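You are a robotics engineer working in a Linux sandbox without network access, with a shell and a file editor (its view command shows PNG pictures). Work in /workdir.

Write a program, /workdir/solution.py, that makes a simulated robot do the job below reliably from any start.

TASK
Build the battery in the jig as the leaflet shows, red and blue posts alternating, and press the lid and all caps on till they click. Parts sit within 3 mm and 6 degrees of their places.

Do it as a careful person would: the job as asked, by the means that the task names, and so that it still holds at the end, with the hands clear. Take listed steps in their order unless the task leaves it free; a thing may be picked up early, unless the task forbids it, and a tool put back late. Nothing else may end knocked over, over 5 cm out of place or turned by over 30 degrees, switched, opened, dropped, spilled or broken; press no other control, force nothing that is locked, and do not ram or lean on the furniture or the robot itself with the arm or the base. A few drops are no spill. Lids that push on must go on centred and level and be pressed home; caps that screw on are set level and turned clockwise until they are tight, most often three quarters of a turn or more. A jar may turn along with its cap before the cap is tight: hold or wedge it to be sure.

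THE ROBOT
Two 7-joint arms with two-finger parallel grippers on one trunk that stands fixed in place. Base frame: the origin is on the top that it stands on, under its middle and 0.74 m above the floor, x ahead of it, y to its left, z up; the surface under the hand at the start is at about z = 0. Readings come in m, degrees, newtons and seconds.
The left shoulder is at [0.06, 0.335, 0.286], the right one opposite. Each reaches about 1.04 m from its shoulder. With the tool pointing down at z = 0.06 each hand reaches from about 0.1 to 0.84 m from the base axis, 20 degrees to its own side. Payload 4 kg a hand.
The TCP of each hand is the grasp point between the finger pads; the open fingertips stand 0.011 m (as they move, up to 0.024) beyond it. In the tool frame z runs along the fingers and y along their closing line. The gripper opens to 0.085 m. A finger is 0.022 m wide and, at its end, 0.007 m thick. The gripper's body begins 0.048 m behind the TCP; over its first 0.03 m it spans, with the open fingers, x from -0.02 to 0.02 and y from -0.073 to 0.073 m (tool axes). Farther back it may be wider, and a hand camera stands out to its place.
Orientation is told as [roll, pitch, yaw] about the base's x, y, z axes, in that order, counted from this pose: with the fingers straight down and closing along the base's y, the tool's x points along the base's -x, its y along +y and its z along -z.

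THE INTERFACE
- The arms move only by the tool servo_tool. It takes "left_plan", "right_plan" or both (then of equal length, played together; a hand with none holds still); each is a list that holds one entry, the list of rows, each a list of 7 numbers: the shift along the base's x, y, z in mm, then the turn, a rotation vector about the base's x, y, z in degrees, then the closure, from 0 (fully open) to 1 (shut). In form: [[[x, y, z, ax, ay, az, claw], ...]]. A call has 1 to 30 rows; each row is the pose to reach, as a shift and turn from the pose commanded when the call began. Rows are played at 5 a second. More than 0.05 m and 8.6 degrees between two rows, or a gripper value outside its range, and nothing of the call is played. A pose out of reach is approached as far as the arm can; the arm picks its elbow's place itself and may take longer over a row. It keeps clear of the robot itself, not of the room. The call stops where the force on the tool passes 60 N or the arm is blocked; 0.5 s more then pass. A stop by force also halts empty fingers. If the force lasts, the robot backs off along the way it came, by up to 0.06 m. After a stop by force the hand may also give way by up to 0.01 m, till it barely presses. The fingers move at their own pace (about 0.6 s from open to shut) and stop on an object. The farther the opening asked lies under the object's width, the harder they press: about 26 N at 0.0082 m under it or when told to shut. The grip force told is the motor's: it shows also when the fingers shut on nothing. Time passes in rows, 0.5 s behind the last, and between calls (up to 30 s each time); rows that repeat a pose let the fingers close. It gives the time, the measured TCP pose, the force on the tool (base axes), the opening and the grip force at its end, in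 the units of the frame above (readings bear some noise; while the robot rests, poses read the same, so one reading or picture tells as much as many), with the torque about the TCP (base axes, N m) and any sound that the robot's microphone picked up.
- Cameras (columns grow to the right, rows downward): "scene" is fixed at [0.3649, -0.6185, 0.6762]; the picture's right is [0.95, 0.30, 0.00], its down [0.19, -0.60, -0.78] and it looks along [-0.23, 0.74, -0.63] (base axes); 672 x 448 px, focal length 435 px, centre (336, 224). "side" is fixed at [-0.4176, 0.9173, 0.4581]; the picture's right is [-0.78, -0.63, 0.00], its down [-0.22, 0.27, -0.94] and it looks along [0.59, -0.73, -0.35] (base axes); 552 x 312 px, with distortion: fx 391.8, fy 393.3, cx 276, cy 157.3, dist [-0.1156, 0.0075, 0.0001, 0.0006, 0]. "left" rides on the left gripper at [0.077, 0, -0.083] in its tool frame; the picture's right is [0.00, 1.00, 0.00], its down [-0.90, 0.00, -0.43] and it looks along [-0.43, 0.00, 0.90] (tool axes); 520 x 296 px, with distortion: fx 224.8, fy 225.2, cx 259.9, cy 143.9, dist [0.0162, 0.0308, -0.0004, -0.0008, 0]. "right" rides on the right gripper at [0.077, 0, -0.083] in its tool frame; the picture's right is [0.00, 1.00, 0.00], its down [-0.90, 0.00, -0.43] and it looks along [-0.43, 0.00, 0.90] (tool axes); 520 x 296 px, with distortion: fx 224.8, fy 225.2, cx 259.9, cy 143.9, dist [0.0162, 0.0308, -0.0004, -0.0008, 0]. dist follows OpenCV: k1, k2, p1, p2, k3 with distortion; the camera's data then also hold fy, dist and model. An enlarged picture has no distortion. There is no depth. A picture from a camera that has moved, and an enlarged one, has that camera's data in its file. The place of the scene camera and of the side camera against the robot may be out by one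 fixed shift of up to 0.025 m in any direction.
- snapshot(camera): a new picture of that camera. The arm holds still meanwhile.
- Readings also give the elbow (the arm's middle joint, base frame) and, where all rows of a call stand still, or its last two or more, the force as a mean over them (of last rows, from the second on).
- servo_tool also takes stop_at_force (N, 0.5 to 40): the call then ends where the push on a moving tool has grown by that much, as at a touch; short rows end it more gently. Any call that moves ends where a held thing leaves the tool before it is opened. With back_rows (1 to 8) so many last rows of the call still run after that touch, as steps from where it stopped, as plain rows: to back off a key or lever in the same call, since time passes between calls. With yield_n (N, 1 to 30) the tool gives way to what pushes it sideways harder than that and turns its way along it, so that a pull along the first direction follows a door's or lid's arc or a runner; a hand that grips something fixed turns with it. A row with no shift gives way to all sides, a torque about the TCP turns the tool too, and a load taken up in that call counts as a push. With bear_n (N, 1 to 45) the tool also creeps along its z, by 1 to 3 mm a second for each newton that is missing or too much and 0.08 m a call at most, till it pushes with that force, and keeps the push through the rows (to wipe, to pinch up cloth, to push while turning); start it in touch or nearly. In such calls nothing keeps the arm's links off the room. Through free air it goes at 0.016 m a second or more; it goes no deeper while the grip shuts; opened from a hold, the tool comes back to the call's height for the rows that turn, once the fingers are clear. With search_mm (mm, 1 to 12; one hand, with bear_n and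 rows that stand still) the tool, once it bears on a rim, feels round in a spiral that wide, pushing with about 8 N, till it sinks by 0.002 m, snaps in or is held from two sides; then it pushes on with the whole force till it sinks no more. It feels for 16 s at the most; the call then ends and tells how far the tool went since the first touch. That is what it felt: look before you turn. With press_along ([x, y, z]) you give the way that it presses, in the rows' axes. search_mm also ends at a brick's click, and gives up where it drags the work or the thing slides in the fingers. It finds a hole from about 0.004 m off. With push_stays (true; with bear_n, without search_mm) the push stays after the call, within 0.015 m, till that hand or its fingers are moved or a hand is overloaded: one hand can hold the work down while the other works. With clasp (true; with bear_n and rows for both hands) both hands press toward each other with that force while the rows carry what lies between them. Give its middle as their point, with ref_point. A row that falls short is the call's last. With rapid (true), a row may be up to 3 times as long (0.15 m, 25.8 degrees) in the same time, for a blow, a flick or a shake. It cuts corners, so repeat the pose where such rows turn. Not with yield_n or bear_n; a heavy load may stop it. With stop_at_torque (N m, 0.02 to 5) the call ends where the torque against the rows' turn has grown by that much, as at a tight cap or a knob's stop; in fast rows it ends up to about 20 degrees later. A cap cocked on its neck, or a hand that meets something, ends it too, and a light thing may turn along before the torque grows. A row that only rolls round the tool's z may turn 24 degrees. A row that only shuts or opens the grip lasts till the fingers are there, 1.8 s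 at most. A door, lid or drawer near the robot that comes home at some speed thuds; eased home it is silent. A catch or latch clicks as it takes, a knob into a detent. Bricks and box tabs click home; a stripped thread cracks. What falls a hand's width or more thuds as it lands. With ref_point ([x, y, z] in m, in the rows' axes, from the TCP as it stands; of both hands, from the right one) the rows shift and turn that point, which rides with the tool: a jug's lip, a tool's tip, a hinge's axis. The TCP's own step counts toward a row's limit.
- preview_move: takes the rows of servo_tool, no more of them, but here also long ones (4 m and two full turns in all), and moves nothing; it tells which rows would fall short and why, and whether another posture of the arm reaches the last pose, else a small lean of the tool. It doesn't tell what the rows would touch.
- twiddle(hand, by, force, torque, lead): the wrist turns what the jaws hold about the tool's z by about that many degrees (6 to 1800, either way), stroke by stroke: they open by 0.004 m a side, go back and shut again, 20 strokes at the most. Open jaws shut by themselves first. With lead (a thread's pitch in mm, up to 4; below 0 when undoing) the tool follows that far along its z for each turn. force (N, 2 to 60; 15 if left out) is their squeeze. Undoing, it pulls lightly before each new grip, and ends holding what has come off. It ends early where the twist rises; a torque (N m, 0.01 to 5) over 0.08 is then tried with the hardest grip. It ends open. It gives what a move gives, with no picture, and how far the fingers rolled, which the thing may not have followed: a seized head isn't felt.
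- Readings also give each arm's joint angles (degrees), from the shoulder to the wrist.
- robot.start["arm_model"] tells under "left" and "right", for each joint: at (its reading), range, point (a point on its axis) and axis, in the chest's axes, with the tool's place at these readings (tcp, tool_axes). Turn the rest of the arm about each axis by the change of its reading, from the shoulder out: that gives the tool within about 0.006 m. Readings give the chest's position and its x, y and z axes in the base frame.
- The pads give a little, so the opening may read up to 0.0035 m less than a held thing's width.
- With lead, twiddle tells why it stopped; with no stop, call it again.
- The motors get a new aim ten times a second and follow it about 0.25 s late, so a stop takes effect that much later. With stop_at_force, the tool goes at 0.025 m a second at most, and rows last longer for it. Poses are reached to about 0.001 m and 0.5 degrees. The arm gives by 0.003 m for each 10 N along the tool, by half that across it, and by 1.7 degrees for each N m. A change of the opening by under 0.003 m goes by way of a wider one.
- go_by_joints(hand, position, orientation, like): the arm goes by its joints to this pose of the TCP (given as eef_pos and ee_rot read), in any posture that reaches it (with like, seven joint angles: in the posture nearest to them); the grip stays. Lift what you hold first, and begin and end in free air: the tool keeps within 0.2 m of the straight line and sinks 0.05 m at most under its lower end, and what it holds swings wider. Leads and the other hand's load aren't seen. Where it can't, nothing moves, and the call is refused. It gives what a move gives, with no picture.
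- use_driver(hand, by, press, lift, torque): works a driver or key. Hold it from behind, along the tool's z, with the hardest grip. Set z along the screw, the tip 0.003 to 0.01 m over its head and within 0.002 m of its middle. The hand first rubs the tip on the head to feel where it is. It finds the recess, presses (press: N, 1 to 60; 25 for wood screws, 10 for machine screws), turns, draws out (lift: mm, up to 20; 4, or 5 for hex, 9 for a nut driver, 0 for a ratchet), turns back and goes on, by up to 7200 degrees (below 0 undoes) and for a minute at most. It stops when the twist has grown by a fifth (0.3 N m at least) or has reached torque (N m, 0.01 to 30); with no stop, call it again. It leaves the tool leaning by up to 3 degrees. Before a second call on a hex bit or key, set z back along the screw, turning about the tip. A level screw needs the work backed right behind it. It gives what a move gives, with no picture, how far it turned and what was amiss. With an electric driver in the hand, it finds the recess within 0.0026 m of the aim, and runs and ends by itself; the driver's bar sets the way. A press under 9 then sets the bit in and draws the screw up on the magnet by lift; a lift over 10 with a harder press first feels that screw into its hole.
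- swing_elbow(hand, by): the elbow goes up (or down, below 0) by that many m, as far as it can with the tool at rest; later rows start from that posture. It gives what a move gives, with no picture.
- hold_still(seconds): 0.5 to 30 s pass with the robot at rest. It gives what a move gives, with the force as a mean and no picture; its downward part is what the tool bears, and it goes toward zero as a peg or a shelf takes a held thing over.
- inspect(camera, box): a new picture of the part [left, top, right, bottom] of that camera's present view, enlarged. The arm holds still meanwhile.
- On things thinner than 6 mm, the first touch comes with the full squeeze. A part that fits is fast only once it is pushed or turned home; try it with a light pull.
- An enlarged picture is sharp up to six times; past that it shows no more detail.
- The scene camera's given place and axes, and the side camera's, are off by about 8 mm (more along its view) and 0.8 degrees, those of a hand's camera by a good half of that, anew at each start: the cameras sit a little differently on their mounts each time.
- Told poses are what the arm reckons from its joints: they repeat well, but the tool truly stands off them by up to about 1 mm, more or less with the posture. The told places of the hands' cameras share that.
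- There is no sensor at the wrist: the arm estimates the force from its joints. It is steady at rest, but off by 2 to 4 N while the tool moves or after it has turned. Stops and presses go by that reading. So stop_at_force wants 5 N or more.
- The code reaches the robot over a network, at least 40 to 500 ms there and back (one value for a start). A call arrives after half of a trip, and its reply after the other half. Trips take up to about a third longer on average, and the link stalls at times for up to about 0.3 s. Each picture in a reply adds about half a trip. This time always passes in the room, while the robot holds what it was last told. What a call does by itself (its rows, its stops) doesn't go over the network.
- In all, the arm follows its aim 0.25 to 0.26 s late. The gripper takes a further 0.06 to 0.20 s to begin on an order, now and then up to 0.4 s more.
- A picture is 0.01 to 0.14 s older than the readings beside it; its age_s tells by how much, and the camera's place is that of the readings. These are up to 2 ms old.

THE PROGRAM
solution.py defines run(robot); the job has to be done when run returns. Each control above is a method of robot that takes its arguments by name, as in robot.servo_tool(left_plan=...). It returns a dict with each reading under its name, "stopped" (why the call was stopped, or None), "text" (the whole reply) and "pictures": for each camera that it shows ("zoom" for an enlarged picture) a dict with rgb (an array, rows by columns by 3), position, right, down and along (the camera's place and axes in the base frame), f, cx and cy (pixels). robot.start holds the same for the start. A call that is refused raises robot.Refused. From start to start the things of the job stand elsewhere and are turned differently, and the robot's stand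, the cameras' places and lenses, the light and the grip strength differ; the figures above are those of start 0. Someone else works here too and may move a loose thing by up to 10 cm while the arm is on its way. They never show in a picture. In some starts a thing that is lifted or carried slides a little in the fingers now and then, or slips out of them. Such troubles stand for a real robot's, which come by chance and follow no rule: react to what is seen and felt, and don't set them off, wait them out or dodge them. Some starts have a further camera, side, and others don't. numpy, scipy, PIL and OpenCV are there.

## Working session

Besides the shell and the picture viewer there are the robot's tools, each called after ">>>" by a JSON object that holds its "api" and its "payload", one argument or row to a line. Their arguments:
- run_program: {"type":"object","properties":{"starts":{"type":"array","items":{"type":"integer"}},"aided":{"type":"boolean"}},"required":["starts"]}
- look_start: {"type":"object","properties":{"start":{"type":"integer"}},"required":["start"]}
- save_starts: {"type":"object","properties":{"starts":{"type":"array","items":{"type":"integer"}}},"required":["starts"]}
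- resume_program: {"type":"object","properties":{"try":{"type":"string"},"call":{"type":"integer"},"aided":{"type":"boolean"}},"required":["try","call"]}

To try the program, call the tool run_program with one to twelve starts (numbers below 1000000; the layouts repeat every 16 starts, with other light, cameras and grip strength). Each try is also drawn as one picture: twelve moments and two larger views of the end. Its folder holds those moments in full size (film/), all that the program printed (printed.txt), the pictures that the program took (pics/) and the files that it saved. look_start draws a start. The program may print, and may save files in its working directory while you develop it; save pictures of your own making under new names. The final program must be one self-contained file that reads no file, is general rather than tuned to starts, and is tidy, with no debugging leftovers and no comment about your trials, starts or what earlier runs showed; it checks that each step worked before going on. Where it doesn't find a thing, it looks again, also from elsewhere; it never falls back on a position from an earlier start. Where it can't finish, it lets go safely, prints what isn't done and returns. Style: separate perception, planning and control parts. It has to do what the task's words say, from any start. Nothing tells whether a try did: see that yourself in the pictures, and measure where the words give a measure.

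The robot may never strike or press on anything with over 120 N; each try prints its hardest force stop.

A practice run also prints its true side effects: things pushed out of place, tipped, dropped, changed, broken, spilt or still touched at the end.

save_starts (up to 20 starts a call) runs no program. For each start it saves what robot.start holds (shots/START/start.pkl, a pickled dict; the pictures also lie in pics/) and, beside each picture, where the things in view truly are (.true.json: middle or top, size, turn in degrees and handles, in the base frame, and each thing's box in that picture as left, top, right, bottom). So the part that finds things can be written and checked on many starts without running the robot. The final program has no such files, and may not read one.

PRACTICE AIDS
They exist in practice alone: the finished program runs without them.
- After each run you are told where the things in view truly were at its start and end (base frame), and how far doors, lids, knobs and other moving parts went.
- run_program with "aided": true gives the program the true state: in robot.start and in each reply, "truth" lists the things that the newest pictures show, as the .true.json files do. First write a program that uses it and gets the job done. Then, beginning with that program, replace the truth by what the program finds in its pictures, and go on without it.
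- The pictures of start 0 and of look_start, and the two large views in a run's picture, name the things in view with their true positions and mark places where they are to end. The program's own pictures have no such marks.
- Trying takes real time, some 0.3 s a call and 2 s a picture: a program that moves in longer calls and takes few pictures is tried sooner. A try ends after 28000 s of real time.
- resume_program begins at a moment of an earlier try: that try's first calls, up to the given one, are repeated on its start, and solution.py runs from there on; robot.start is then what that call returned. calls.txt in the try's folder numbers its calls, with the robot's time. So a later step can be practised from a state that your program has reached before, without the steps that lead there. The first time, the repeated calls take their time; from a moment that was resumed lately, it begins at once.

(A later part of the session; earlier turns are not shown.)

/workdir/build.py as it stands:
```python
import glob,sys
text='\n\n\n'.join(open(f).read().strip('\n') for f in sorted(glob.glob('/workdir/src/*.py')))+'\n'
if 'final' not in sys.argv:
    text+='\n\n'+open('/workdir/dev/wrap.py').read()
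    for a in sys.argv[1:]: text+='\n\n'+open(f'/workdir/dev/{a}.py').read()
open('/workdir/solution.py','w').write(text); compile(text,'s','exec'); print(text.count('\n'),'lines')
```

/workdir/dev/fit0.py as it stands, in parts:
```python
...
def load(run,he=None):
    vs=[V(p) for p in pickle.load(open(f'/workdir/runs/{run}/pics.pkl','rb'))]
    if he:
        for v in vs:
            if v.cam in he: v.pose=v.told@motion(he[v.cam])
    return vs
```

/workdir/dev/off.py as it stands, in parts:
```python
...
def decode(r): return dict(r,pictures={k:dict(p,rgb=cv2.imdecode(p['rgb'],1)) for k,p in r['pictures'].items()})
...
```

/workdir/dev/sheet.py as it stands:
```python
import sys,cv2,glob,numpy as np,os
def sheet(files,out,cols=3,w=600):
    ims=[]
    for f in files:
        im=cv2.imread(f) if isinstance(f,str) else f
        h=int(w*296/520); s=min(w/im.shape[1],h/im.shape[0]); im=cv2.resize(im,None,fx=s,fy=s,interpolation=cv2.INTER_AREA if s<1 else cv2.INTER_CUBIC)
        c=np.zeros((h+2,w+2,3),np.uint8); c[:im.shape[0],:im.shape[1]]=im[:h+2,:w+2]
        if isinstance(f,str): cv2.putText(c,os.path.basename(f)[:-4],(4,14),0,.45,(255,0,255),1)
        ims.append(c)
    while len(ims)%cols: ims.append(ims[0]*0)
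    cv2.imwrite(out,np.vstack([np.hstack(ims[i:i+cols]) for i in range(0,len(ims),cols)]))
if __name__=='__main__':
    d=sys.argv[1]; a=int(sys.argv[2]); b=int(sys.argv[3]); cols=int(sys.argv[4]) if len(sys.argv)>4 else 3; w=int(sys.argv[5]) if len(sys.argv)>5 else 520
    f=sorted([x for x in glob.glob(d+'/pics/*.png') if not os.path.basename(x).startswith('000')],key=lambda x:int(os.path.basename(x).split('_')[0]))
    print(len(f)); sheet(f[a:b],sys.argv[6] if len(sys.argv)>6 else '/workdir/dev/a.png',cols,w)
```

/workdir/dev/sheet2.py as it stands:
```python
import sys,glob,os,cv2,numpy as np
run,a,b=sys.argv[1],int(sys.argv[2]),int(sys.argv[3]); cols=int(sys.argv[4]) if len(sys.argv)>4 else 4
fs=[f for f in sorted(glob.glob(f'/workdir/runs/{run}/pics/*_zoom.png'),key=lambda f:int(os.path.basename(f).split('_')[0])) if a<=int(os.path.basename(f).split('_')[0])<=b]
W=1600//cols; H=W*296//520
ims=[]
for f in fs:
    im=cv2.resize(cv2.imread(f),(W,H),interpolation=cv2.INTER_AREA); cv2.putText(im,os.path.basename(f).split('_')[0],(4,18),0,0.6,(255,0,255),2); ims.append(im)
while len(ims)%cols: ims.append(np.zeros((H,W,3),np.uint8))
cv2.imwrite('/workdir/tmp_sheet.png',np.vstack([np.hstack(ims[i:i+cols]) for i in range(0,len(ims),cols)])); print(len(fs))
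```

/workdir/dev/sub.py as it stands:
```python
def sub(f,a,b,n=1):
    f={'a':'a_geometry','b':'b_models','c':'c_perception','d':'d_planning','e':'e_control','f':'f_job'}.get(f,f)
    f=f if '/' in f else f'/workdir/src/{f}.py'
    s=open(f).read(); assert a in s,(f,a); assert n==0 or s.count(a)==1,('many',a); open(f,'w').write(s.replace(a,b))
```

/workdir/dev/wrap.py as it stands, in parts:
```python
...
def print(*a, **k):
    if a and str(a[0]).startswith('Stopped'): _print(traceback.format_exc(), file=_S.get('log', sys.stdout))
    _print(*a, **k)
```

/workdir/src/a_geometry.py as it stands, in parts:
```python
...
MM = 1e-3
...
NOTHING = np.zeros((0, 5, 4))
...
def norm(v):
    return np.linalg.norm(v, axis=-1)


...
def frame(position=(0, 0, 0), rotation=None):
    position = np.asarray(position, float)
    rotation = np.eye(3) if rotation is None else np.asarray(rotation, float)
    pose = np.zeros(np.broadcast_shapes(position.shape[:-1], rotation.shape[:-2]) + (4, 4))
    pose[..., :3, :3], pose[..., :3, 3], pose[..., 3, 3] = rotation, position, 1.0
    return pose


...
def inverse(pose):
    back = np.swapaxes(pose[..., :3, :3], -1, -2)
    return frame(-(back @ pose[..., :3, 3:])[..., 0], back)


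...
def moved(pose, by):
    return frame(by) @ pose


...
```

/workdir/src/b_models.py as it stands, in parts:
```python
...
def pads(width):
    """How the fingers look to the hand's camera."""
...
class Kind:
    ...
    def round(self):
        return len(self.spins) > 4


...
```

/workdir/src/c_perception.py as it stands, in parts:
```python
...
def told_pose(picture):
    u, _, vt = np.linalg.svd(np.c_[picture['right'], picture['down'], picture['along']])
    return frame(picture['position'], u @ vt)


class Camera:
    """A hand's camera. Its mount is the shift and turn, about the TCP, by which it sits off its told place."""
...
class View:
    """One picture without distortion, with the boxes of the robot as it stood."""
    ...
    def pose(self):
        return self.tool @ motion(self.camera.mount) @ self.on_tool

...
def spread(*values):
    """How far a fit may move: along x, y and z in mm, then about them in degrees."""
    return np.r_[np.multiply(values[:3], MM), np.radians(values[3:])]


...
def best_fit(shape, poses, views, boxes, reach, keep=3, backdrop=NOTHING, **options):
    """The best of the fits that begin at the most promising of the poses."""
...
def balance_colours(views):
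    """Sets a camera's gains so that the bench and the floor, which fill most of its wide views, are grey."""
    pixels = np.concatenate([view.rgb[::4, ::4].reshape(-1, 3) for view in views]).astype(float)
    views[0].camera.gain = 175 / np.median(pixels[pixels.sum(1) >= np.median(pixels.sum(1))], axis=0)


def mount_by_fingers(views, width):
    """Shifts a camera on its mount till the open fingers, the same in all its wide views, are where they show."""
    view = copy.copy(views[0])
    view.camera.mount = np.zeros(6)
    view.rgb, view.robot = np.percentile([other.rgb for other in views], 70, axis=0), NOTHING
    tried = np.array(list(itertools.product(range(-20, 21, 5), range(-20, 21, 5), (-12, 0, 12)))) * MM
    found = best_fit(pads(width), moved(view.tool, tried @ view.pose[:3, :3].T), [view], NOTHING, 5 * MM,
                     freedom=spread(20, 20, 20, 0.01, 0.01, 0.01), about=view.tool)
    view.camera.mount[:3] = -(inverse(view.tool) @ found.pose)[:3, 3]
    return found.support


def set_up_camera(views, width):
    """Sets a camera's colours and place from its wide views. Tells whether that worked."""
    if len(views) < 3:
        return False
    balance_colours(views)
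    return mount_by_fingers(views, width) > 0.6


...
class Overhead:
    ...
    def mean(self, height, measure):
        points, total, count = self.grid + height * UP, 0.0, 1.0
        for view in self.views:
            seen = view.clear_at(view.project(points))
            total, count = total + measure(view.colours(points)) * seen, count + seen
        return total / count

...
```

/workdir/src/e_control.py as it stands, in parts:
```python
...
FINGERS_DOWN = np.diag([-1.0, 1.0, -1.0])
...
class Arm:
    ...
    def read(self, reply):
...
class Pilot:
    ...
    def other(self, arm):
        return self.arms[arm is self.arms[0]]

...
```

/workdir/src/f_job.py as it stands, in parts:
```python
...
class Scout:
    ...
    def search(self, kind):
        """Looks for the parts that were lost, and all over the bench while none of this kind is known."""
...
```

View /workdir/tmp_sheet.png

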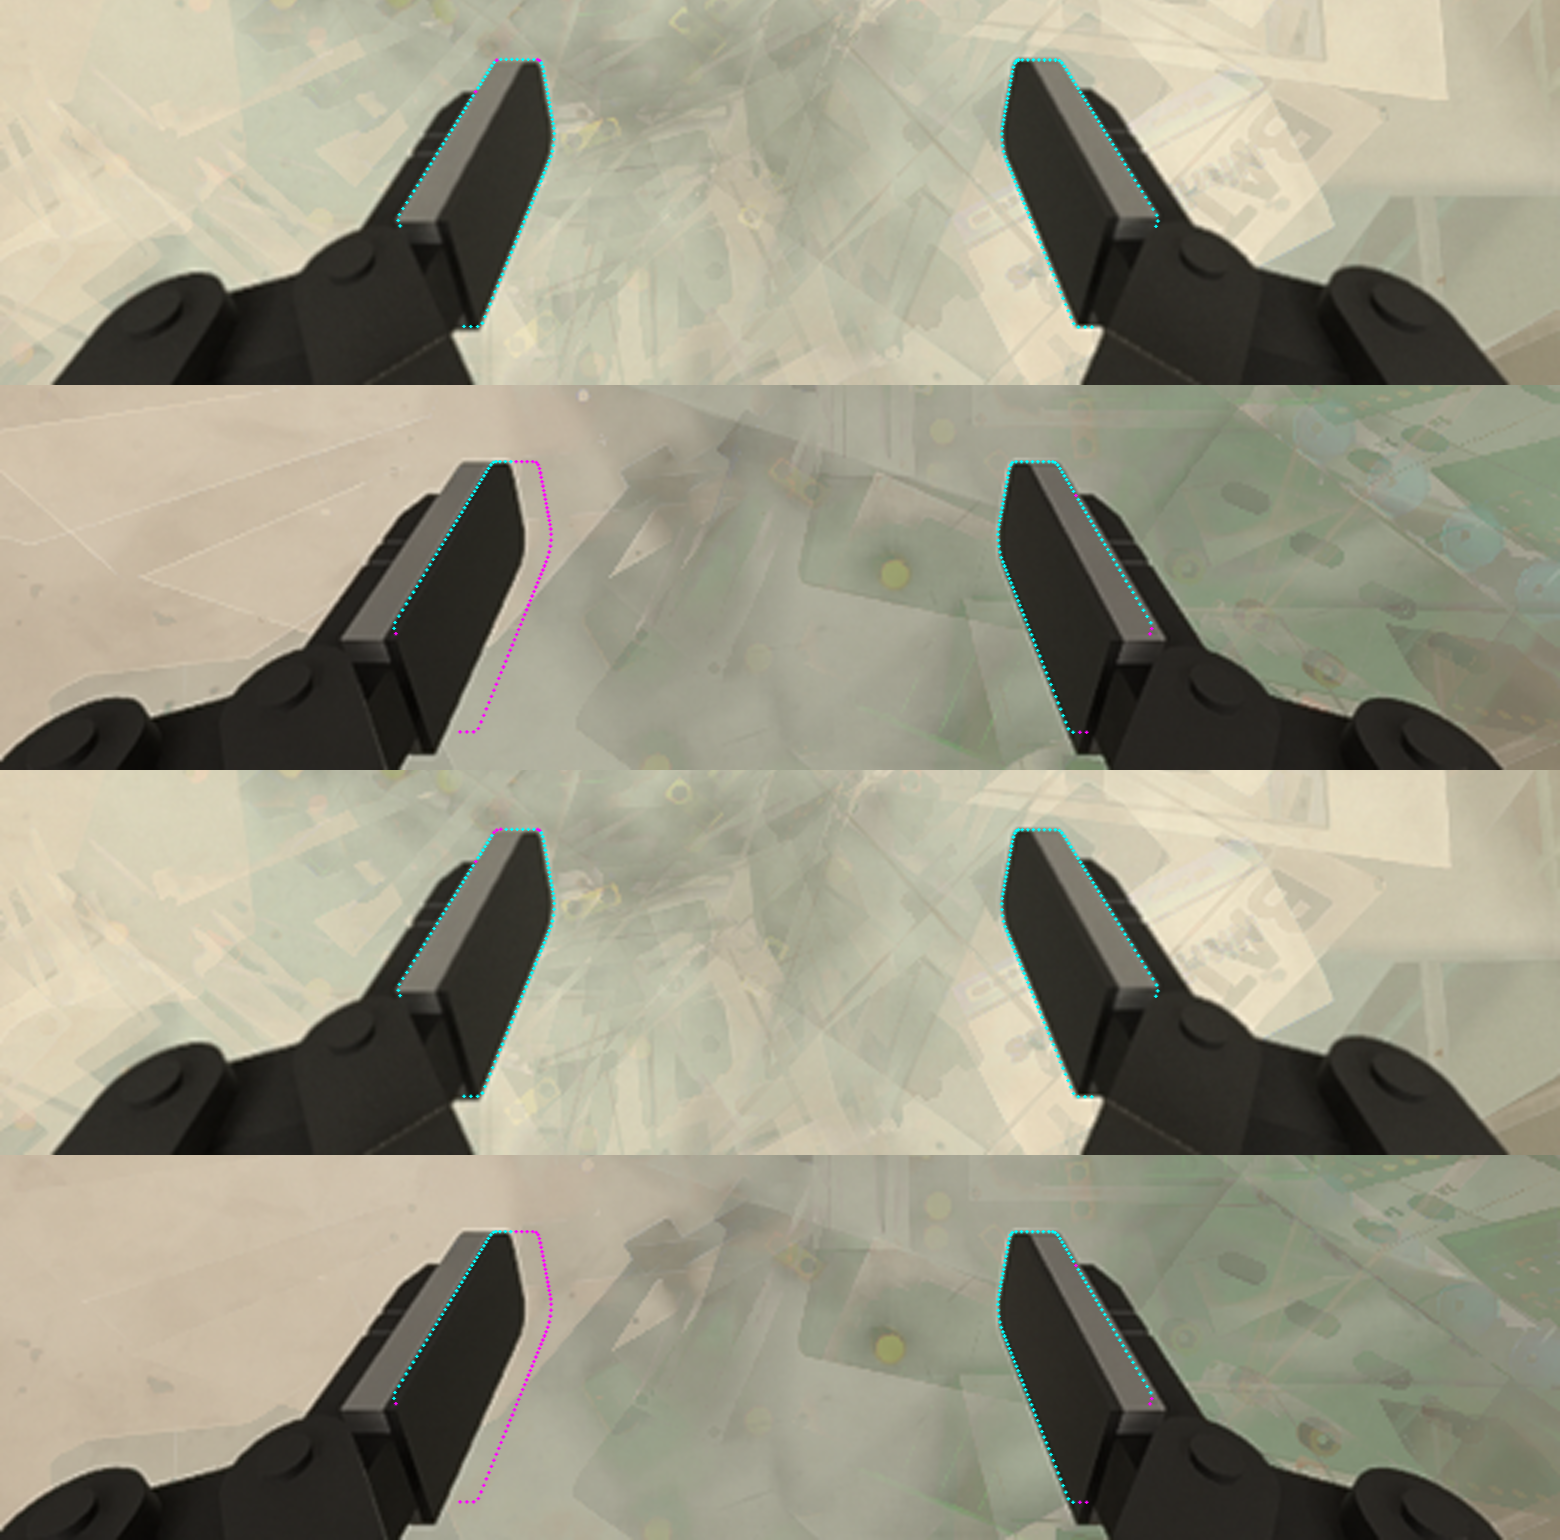

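```bash
cd /workdir && cat > dev/t91.py <<'E'
exec(open('/workdir/dev/off.py').read())
out=[]
for d in sorted(glob.glob('/workdir/runs/0[34]*/rec.pkl')):
    run=d.split('/')[-2]
    if int(run[:3])<33: continue
    try:
        with open(d,'rb') as f: rec=[pickle.load(f) for _ in range(62)]
    except Exception: continue
    if rec[0][2].get('time',0)>0: continue
    for side in ('left','right'):
        rs=[decode(r) for n,k,r in rec if n=='inspect' and k['camera']==side and k['box'][2]-k['box'][0]>=519][:9]
        if len(rs)<3: continue
        r=rs[0]; tool=frame(r[side+'_eef_pos'],Rotation.from_euler('xyz',r[side+'_ee_rot'],degrees=True).as_matrix()@FINGERS_DOWN)
        p=dict(r['pictures']['zoom'],rgb=np.percentile([x['pictures']['zoom']['rgb'] for x in rs],70,axis=0).astype(np.uint8))
        out.append((run,side,p,tool,[x[side+'_grip_width'] for x in rs]))
pickle.dump(out,open('/tmp/fingers.pkl','wb')); print(len(out))
W=np.concatenate([o[4] for o in out]); print(np.percentile(W,[0,1,10,50,90,99,100])); print([o[4] for o in out[:4]])
T=np.array([(inverse(o[3])@told_pose(o[2]))[:3] for o in out]); print(T.mean(0),T.std(0))
E
timeout 300 python3 dev/t91.py; n=$(ls runs/042_start170/pics | grep zoom.png | sort -n | tail -1); echo $n; python3 dev/sheet2.py 042_start170 640 900 8
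```

```text
881_zoom.png
83Traceback (most recent call last):
  File "/workdir/dev/t91.py", line 13, in <module>
    r=rs[0]; tool=frame(r[side+'_eef_pos'],Rotation.from_euler('xyz',r[side+'_ee_rot'],degrees=True).as_matrix()@FINGERS_DOWN)
                        ~^^^^^^^^^^^^^^^^^
KeyError: 'left_eef_pos'
```

View /workdir/tmp_sheet.png

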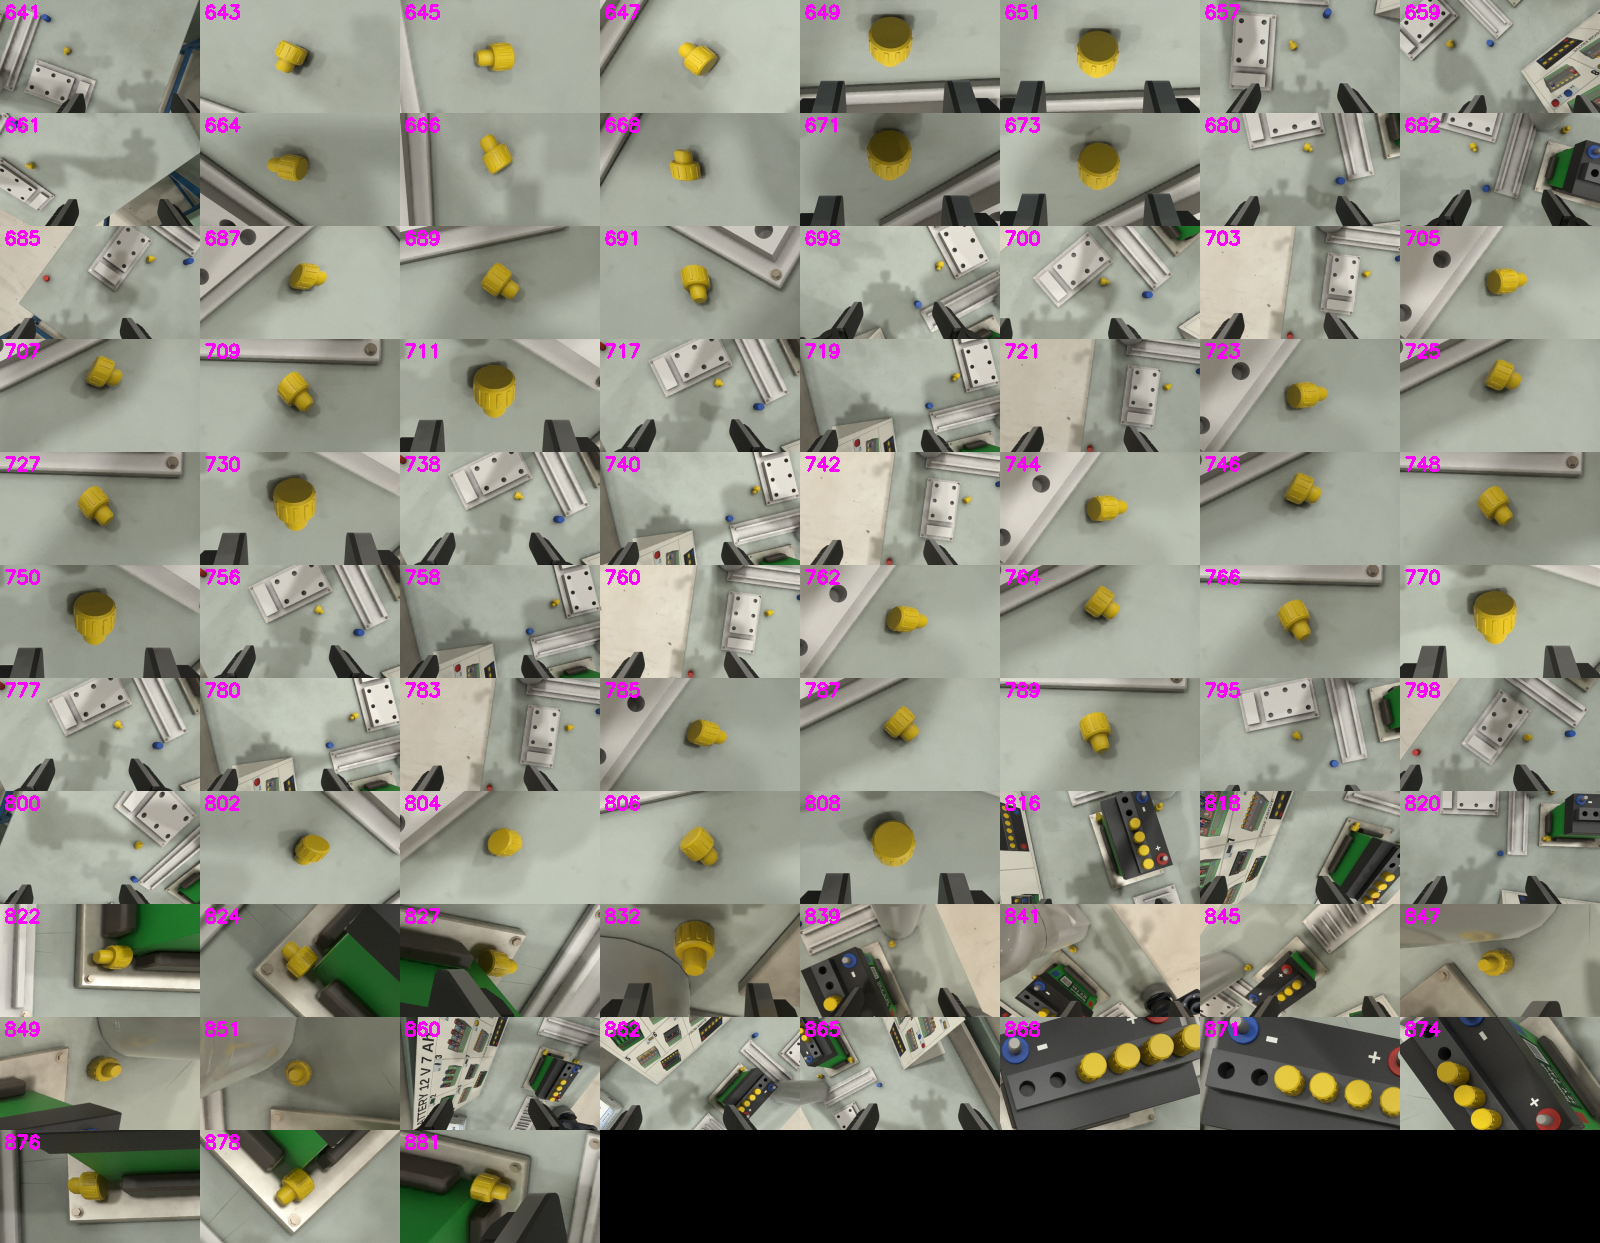

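```bash
cd /workdir && cat > dev/t91.py <<'E'
exec(open('/workdir/dev/off.py').read())
out=[]
for d in sorted(glob.glob('/workdir/runs/0[34]*/rec.pkl')):
    run=d.split('/')[-2]
    if int(run[:3])<33: continue
    try:
        with open(d,'rb') as f: rec=[pickle.load(f) for _ in range(62)]
    except Exception: continue
    if rec[0][2].get('time',0)>0: continue
    for side in ('left','right'):
        ks=[i for i,(n,k,r) in enumerate(rec) if n=='inspect' and k['camera']==side and k['box'][2]-k['box'][0]>=519][:8]
        if len(ks)<3: continue
        rs=[decode(rec[i][2]) for i in ks]
        r=rec[ks[0]-1][2]
        if side+'_eef_pos' not in r: r=rec[ks[0]-2][2]
        tool=frame(r[side+'_eef_pos'],Rotation.from_euler('xyz',r[side+'_ee_rot'],degrees=True).as_matrix()@FINGERS_DOWN)
        p=dict(rs[0]['pictures']['zoom'],rgb=np.percentile([x['pictures']['zoom']['rgb'] for x in rs],70,axis=0).astype(np.uint8))
        out.append((run,side,p,tool,[x[2][side+'_grip_width'] for x in rec if side+'_grip_width' in x[2]]))
pickle.dump(out,open('/tmp/fingers.pkl','wb')); print(len(out))
W=np.concatenate([o[4] for o in out]); print(np.percentile(W,[0,1,10,50,90,99,100])); print([np.rint(np.array(o[4])*1e4).astype(int)[::2] for o in out[:6]])
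T=np.array([(inverse(o[3])@told_pose(o[2]))[:3] for o in out]); print(T.mean(0),T.std(0))
E
timeout 300 python3 dev/t91.py
```

```text
152
[0.085  0.085  0.0851 0.0852 0.0853 0.0853 0.0853]
[array([851, 851, 851, 851, 851, 851, 851, 851, 851, 851, 851, 851, 851, 851, 851, 851, 851, 851]), array([851, 851, 851, 851, 851, 851, 851, 851, 851, 851, 851, 851, 851, 851, 851, 851, 851, 851]), array([851, 851, 851, 851, 851, 851, 851, 851, 851, 851, 851, 851, 851, 851, 851, 851, 851, 851]), array([851, 851, 851, 851, 851, 851, 851, 851, 851, 851, 851, 851, 851, 851, 851, 851, 851, 851]), array([851, 851, 851, 851, 851, 851, 851, 851, 851, 851, 851, 851, 851, 851, 851, 851, 851, 851]), array([851, 851, 851, 851, 851, 851, 851, 851, 851, 851, 851, 851, 851, 851, 851, 851, 851, 851])]
[[ 0.0001 -0.9027 -0.4302  0.0769]
 [ 1.      0.0001 -0.     -0.    ]
 [ 0.0001 -0.4302  0.9027 -0.0831]] [[0.0011 0.0005 0.001  0.0005]
 [0.     0.0011 0.001  0.0005]
 [0.0011 0.001  0.0005 0.0005]]
```

```bash
cd /workdir && cat > dev/t92.py <<'E'
exec(open('/workdir/dev/off.py').read())
part=int(sys.argv[1])
F=pickle.load(open('/tmp/fingers.pkl','rb'))
ON=frame([0.077,0,-0.083],[[0,-0.9027,-0.4302],[1,0,0],[0,-0.4302,0.9027]])
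G=[]
for d in sorted(glob.glob('/workdir/runs/042_*')):
    fs=sorted(glob.glob(d+'/pics/0*_zoom.json')); ps=[]
    for f in fs[:18]:
        p=json.load(open(f)); p['rgb']=cv2.imread(f[:-4]+'png')[...,::-1].copy(); ps.append(p)
    ps=[p for p in ps if p['f']<240]
    for side,own in (('left',ps[:7]),('right',ps[-7:])):
        p=dict(own[0],rgb=np.percentile([x['rgb'] for x in own],70,axis=0).astype(np.uint8))
        G.append((d.split('/')[-1],side,p,told_pose(p)@inverse(ON),[.0852]))
def old(view,width):
    tried = np.array(list(itertools.product(range(-20, 21, 5), range(-20, 21, 5), (-12, 0, 12)))) * MM
    return best_fit(pads(width), moved(view.tool, tried @ view.pose[:3, :3].T), [view], NOTHING, 5 * MM,
                     freedom=spread(20, 20, 20, 0.01, 0.01, 0.01), about=view.tool)
def second(view,width,pose):
    tried = np.mgrid[-4:5:2,-4:5:2,-8:9:4].reshape(3,-1).T*MM
    return best_fit(pads(width), moved(pose, tried @ view.pose[:3, :3].T), [view], NOTHING, 2.5 * MM, 6,
                     freedom=spread(20, 20, 20, 0.01, 0.01, 0.01), about=view.tool)
S=[];t0=time.time()
for run,side,p,tool,w in (G+F)[part::2]:
    v=View(p,Camera(p,tool),tool,NOTHING); balance_colours([v])
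    for width in ((.0851,.0852,.0853) if run[:3]>='042' else w[:1]):
        a=old(v,width); b=second(v,width,a.pose); ma,mb=[-(inverse(tool)@x.pose)[:3,3]*1e3 for x in (a,b)]
        S.append((a.support,b.support,norm(ma-mb)))
        if a.support<.9 or norm(ma-mb)>.3 or '170' in run: print(run,side,width,round(a.support,2),ma.round(1),round(b.support,2),mb.round(1),flush=True)
print(np.percentile(S,[0,2,10,50,90],axis=0),(time.time()-t0)/len(S))
E
(OMP_NUM_THREADS=1 timeout 400 python3 dev/t92.py 0 > /tmp/a0 & OMP_NUM_THREADS=1 timeout 400 python3 dev/t92.py 1 > /tmp/a1; wait); cat /tmp/a0 /tmp/a1
```

```text
042_start170 left 0.0851 0.99 [-0.8  2.3  6.5] 0.99 [-0.8  2.3  6.5]
042_start170 left 0.0852 0.99 [-0.7  2.3  6.3] 1.0 [-0.7  2.3  6.4]
042_start170 left 0.0853 0.99 [-0.6  2.3  6.2] 1.0 [-0.6  2.3  6.2]
035_start94 left 0.0853 0.85 [-2.3  1.9 11.2] 0.86 [-2.3  1.9 11.3]
040_start142 left 0.0851 0.88 [-3.7 -2.3  7.5] 0.88 [-3.7 -2.3  7.5]
040_start143 left 0.0851 0.7 [4.1 0.1 2.9] 1.0 [ 0.3 -2.3  7.8]
041_start149 left 0.0852 0.85 [-4.9  1.1 -0.9] 0.84 [-4.9  1.2 -0.9]
041_start150 left 0.0851 0.98 [-0.4 -1.4  1.5] 0.9 [-0.4 -1.4  1. ]
[[0.701  0.8398 0.0006]
 [0.8592 0.887  0.001 ]
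 [0.966  0.9665 0.002 ]
 [0.9903 0.9903 0.0068]
 [1.     1.     0.0302]] 1.2710014058832537
042_start170 right 0.0851 0.99 [-3.6 -2.3  7. ] 0.99 [-3.6 -2.3  7.1]
042_start170 right 0.0852 0.99 [-3.6 -2.3  6.9] 0.99 [-3.6 -2.3  6.9]
042_start170 right 0.0853 0.99 [-3.5 -2.3  6.8] 0.99 [-3.5 -2.3  6.7]
035_start93 right 0.0851 0.84 [-2.9  1.9  6.1] 0.84 [-2.9  1.9  6.1]
035_start99 right 0.0851 0.86 [-2.3  2.3 -3.9] 0.86 [-2.3  2.3 -4. ]
036_start103 right 0.0851 0.87 [ 0.8 -2.4  4.7] 0.87 [ 0.8 -2.4  4.7]
041_start152 right 0.0853 0.82 [-4.3 -4.9 -0.5] 0.82 [-4.3 -4.9 -0.4]
041_start156 right 0.0852 0.84 [ 4.4 -1.4 -1.1] 0.85 [ 4.4 -1.4  0.5]
043_start160 right 0.0853 0.67 [ 8.3  4.8 -6. ] 1.0 [ 4.   2.2 -0.5]
[[0.6699 0.8204 0.0005]
 [0.8363 0.8518 0.001 ]
 [0.9417 0.9439 0.0018]
 [0.9899 0.9899 0.0072]
 [1.     1.     0.03  ]] 1.5178169911367851
```

```bash
cd /workdir && python3 - <<'E'
exec(open('dev/sub.py').read())
sub('c','''    view = copy.copy(views[0])
    view.camera.mount = np.zeros(6)
    view.rgb, view.robot = np.percentile([other.rgb for other in views], 70, axis=0), NOTHING
    tried = np.array(list(itertools.product(range(-20, 21, 5), range(-20, 21, 5), (-12, 0, 12)))) * MM
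    found = best_fit(pads(width), moved(view.tool, tried @ view.pose[:3, :3].T), [view], NOTHING, 5 * MM,
                     freedom=spread(20, 20, 20, 0.01, 0.01, 0.01), about=view.tool)
''','''    def search(pose, grid, reach):
        poses = moved(pose, grid.reshape(3, -1).T * MM @ view.pose[:3, :3].T)
        return best_fit(pads(width), poses, [view], NOTHING, reach, 6, about=view.tool,
                        freedom=spread(20, 20, 20, 0.01, 0.01, 0.01))

    view = copy.copy(views[0])
    view.camera.mount = np.zeros(6)
    view.rgb, view.robot = np.percentile([other.rgb for other in views], 70, axis=0), NOTHING
    coarse = search(view.tool, np.mgrid[-20:21:5, -20:21:5, -12:13:12], 5 * MM)
    fine = search(coarse.pose, np.mgrid[-4:5:2, -4:5:2, -8:9:4], 2.5 * MM)
    found = fine if fine.support > coarse.support + 0.04 else coarse
''')
sub('c','mount_by_fingers(views, width) > 0.6','mount_by_fingers(views, width) > 0.7')
E
cat > dev/t93.py <<'E'
src=open('/workdir/dev/t92.py').read()
exec(src[:src.index('S=[]')])
rng=np.random.default_rng(part); t0=time.time()
hard=[x for x in G+F if (x[0][-3:],x[1]) in (('170','left'),('170','right'),('160','right'),('143','left'),('156','right'),('152','right'),('149','left'))]
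for run,side,p,tool,w in hard[part::2]:
    rows=[]
    for k in range(10):
        d=rng.normal(0,.5e-3 if k<6 else 3e-3,3); T=tool@frame(d)
        v=View(p,Camera(p,T),T,NOTHING); balance_colours([v]); a=old(v,.0852); s=mount_by_fingers([v],.0852)
        rows.append([a.support,s,*((v.camera.mount[:3]+d)*1e3)])
    rows=np.array(rows); print(run,side,'old',rows[:,0].round(2),'new min',rows[:,1].min().round(2),'mount',rows[:,2:].mean(0).round(1),'range',np.ptp(rows[:,2:],axis=0).round(2),flush=True)
S=[]
for run,side,p,tool,w in (G+F)[part::2]:
    v=View(p,Camera(p,tool),tool,NOTHING); balance_colours([v]); s=mount_by_fingers([v],w[0]); S.append(s)
    if s<.9: print(run,side,round(s,2),(v.camera.mount[:3]*1e3).round(1),flush=True)
print(np.percentile(S,[0,2,10,50]),time.time()-t0)
E
(OMP_NUM_THREADS=1 timeout 300 python3 dev/t93.py 0 > /tmp/a0 & OMP_NUM_THREADS=1 timeout 300 python3 dev/t93.py 1 > /tmp/a1; wait); cat /tmp/a0 /tmp/a1
```

```text
042_start160 right old [0.99 0.48 0.99 1.   0.99 0.48 1.   1.   1.   1.  ] new min 0.99 mount [ 4.6  2.8 -0.7] range [13.73 10.25  6.58]
042_start170 right old [0.64 0.99 0.69 0.99 0.99 0.99 0.99 0.99 0.99 0.99] new min 0.99 mount [-3.4 -1.9  7.9] range [18.53 14.99  7.92]
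041_start149 left old [0.84 0.84 0.83 0.83 0.84 0.84 0.84 0.83 0.84 0.84] new min 0.83 mount [-5.4  2.   0.4] range [15.43 16.54 16.68]
041_start156 right old [0.84 0.84 0.84 0.83 0.84 0.84 0.84 0.83 0.84 0.84] new min 0.83 mount [ 3.6 -1.2  0.6] range [17.8   9.58 12.5 ]
035_start94 left 0.85 [-2.3  1.9 11.2]
041_start149 left 0.85 [-4.9  1.1 -0.9]
[0.8495 0.9084 0.966  0.9903] 200.52358841896057
042_start170 left old [0.99 1.   0.99 1.   1.   0.99 1.   0.99 0.99 1.  ] new min 0.99 mount [-3.3  2.2  7.1] range [16.87 19.1   7.12]
040_start143 left old [1.   1.   1.   1.   1.   0.71 1.   1.   1.   1.  ] new min 1.0 mount [ 1.1 -3.2  7.9] range [10.18 12.84  8.49]
041_start152 right old [0.82 0.82 0.82 0.82 0.82 0.82 0.82 0.82 0.82 0.82] new min 0.82 mount [-3.9 -5.2 -1.2] range [ 6.41 13.86 11.85]
043_start160 right old [0.67 0.67 1.   1.   0.65 1.   1.   1.   0.99 1.  ] new min 0.99 mount [ 5.4  1.4 -0.6] range [10.78  7.26  9.4 ]
035_start93 right 0.84 [-2.9  1.9  6.1]
035_start99 right 0.86 [-2.3  2.3 -3.9]
036_start103 right 0.87 [ 0.8 -2.4  4.7]
041_start152 right 0.82 [-4.3 -4.9 -0.4]
041_start156 right 0.84 [ 4.4 -1.4 -1.1]
[0.8204 0.8386 0.9417 0.99  ] 195.05304670333862
```

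```bash
cd /workdir && python3 build.py final && awk 'length>120' solution.py | wc -l && grep -c -E "step_of|pickle|truth" solution.py; cp solution.py final_v2.py
```

```text
2290 lines
0
0
```

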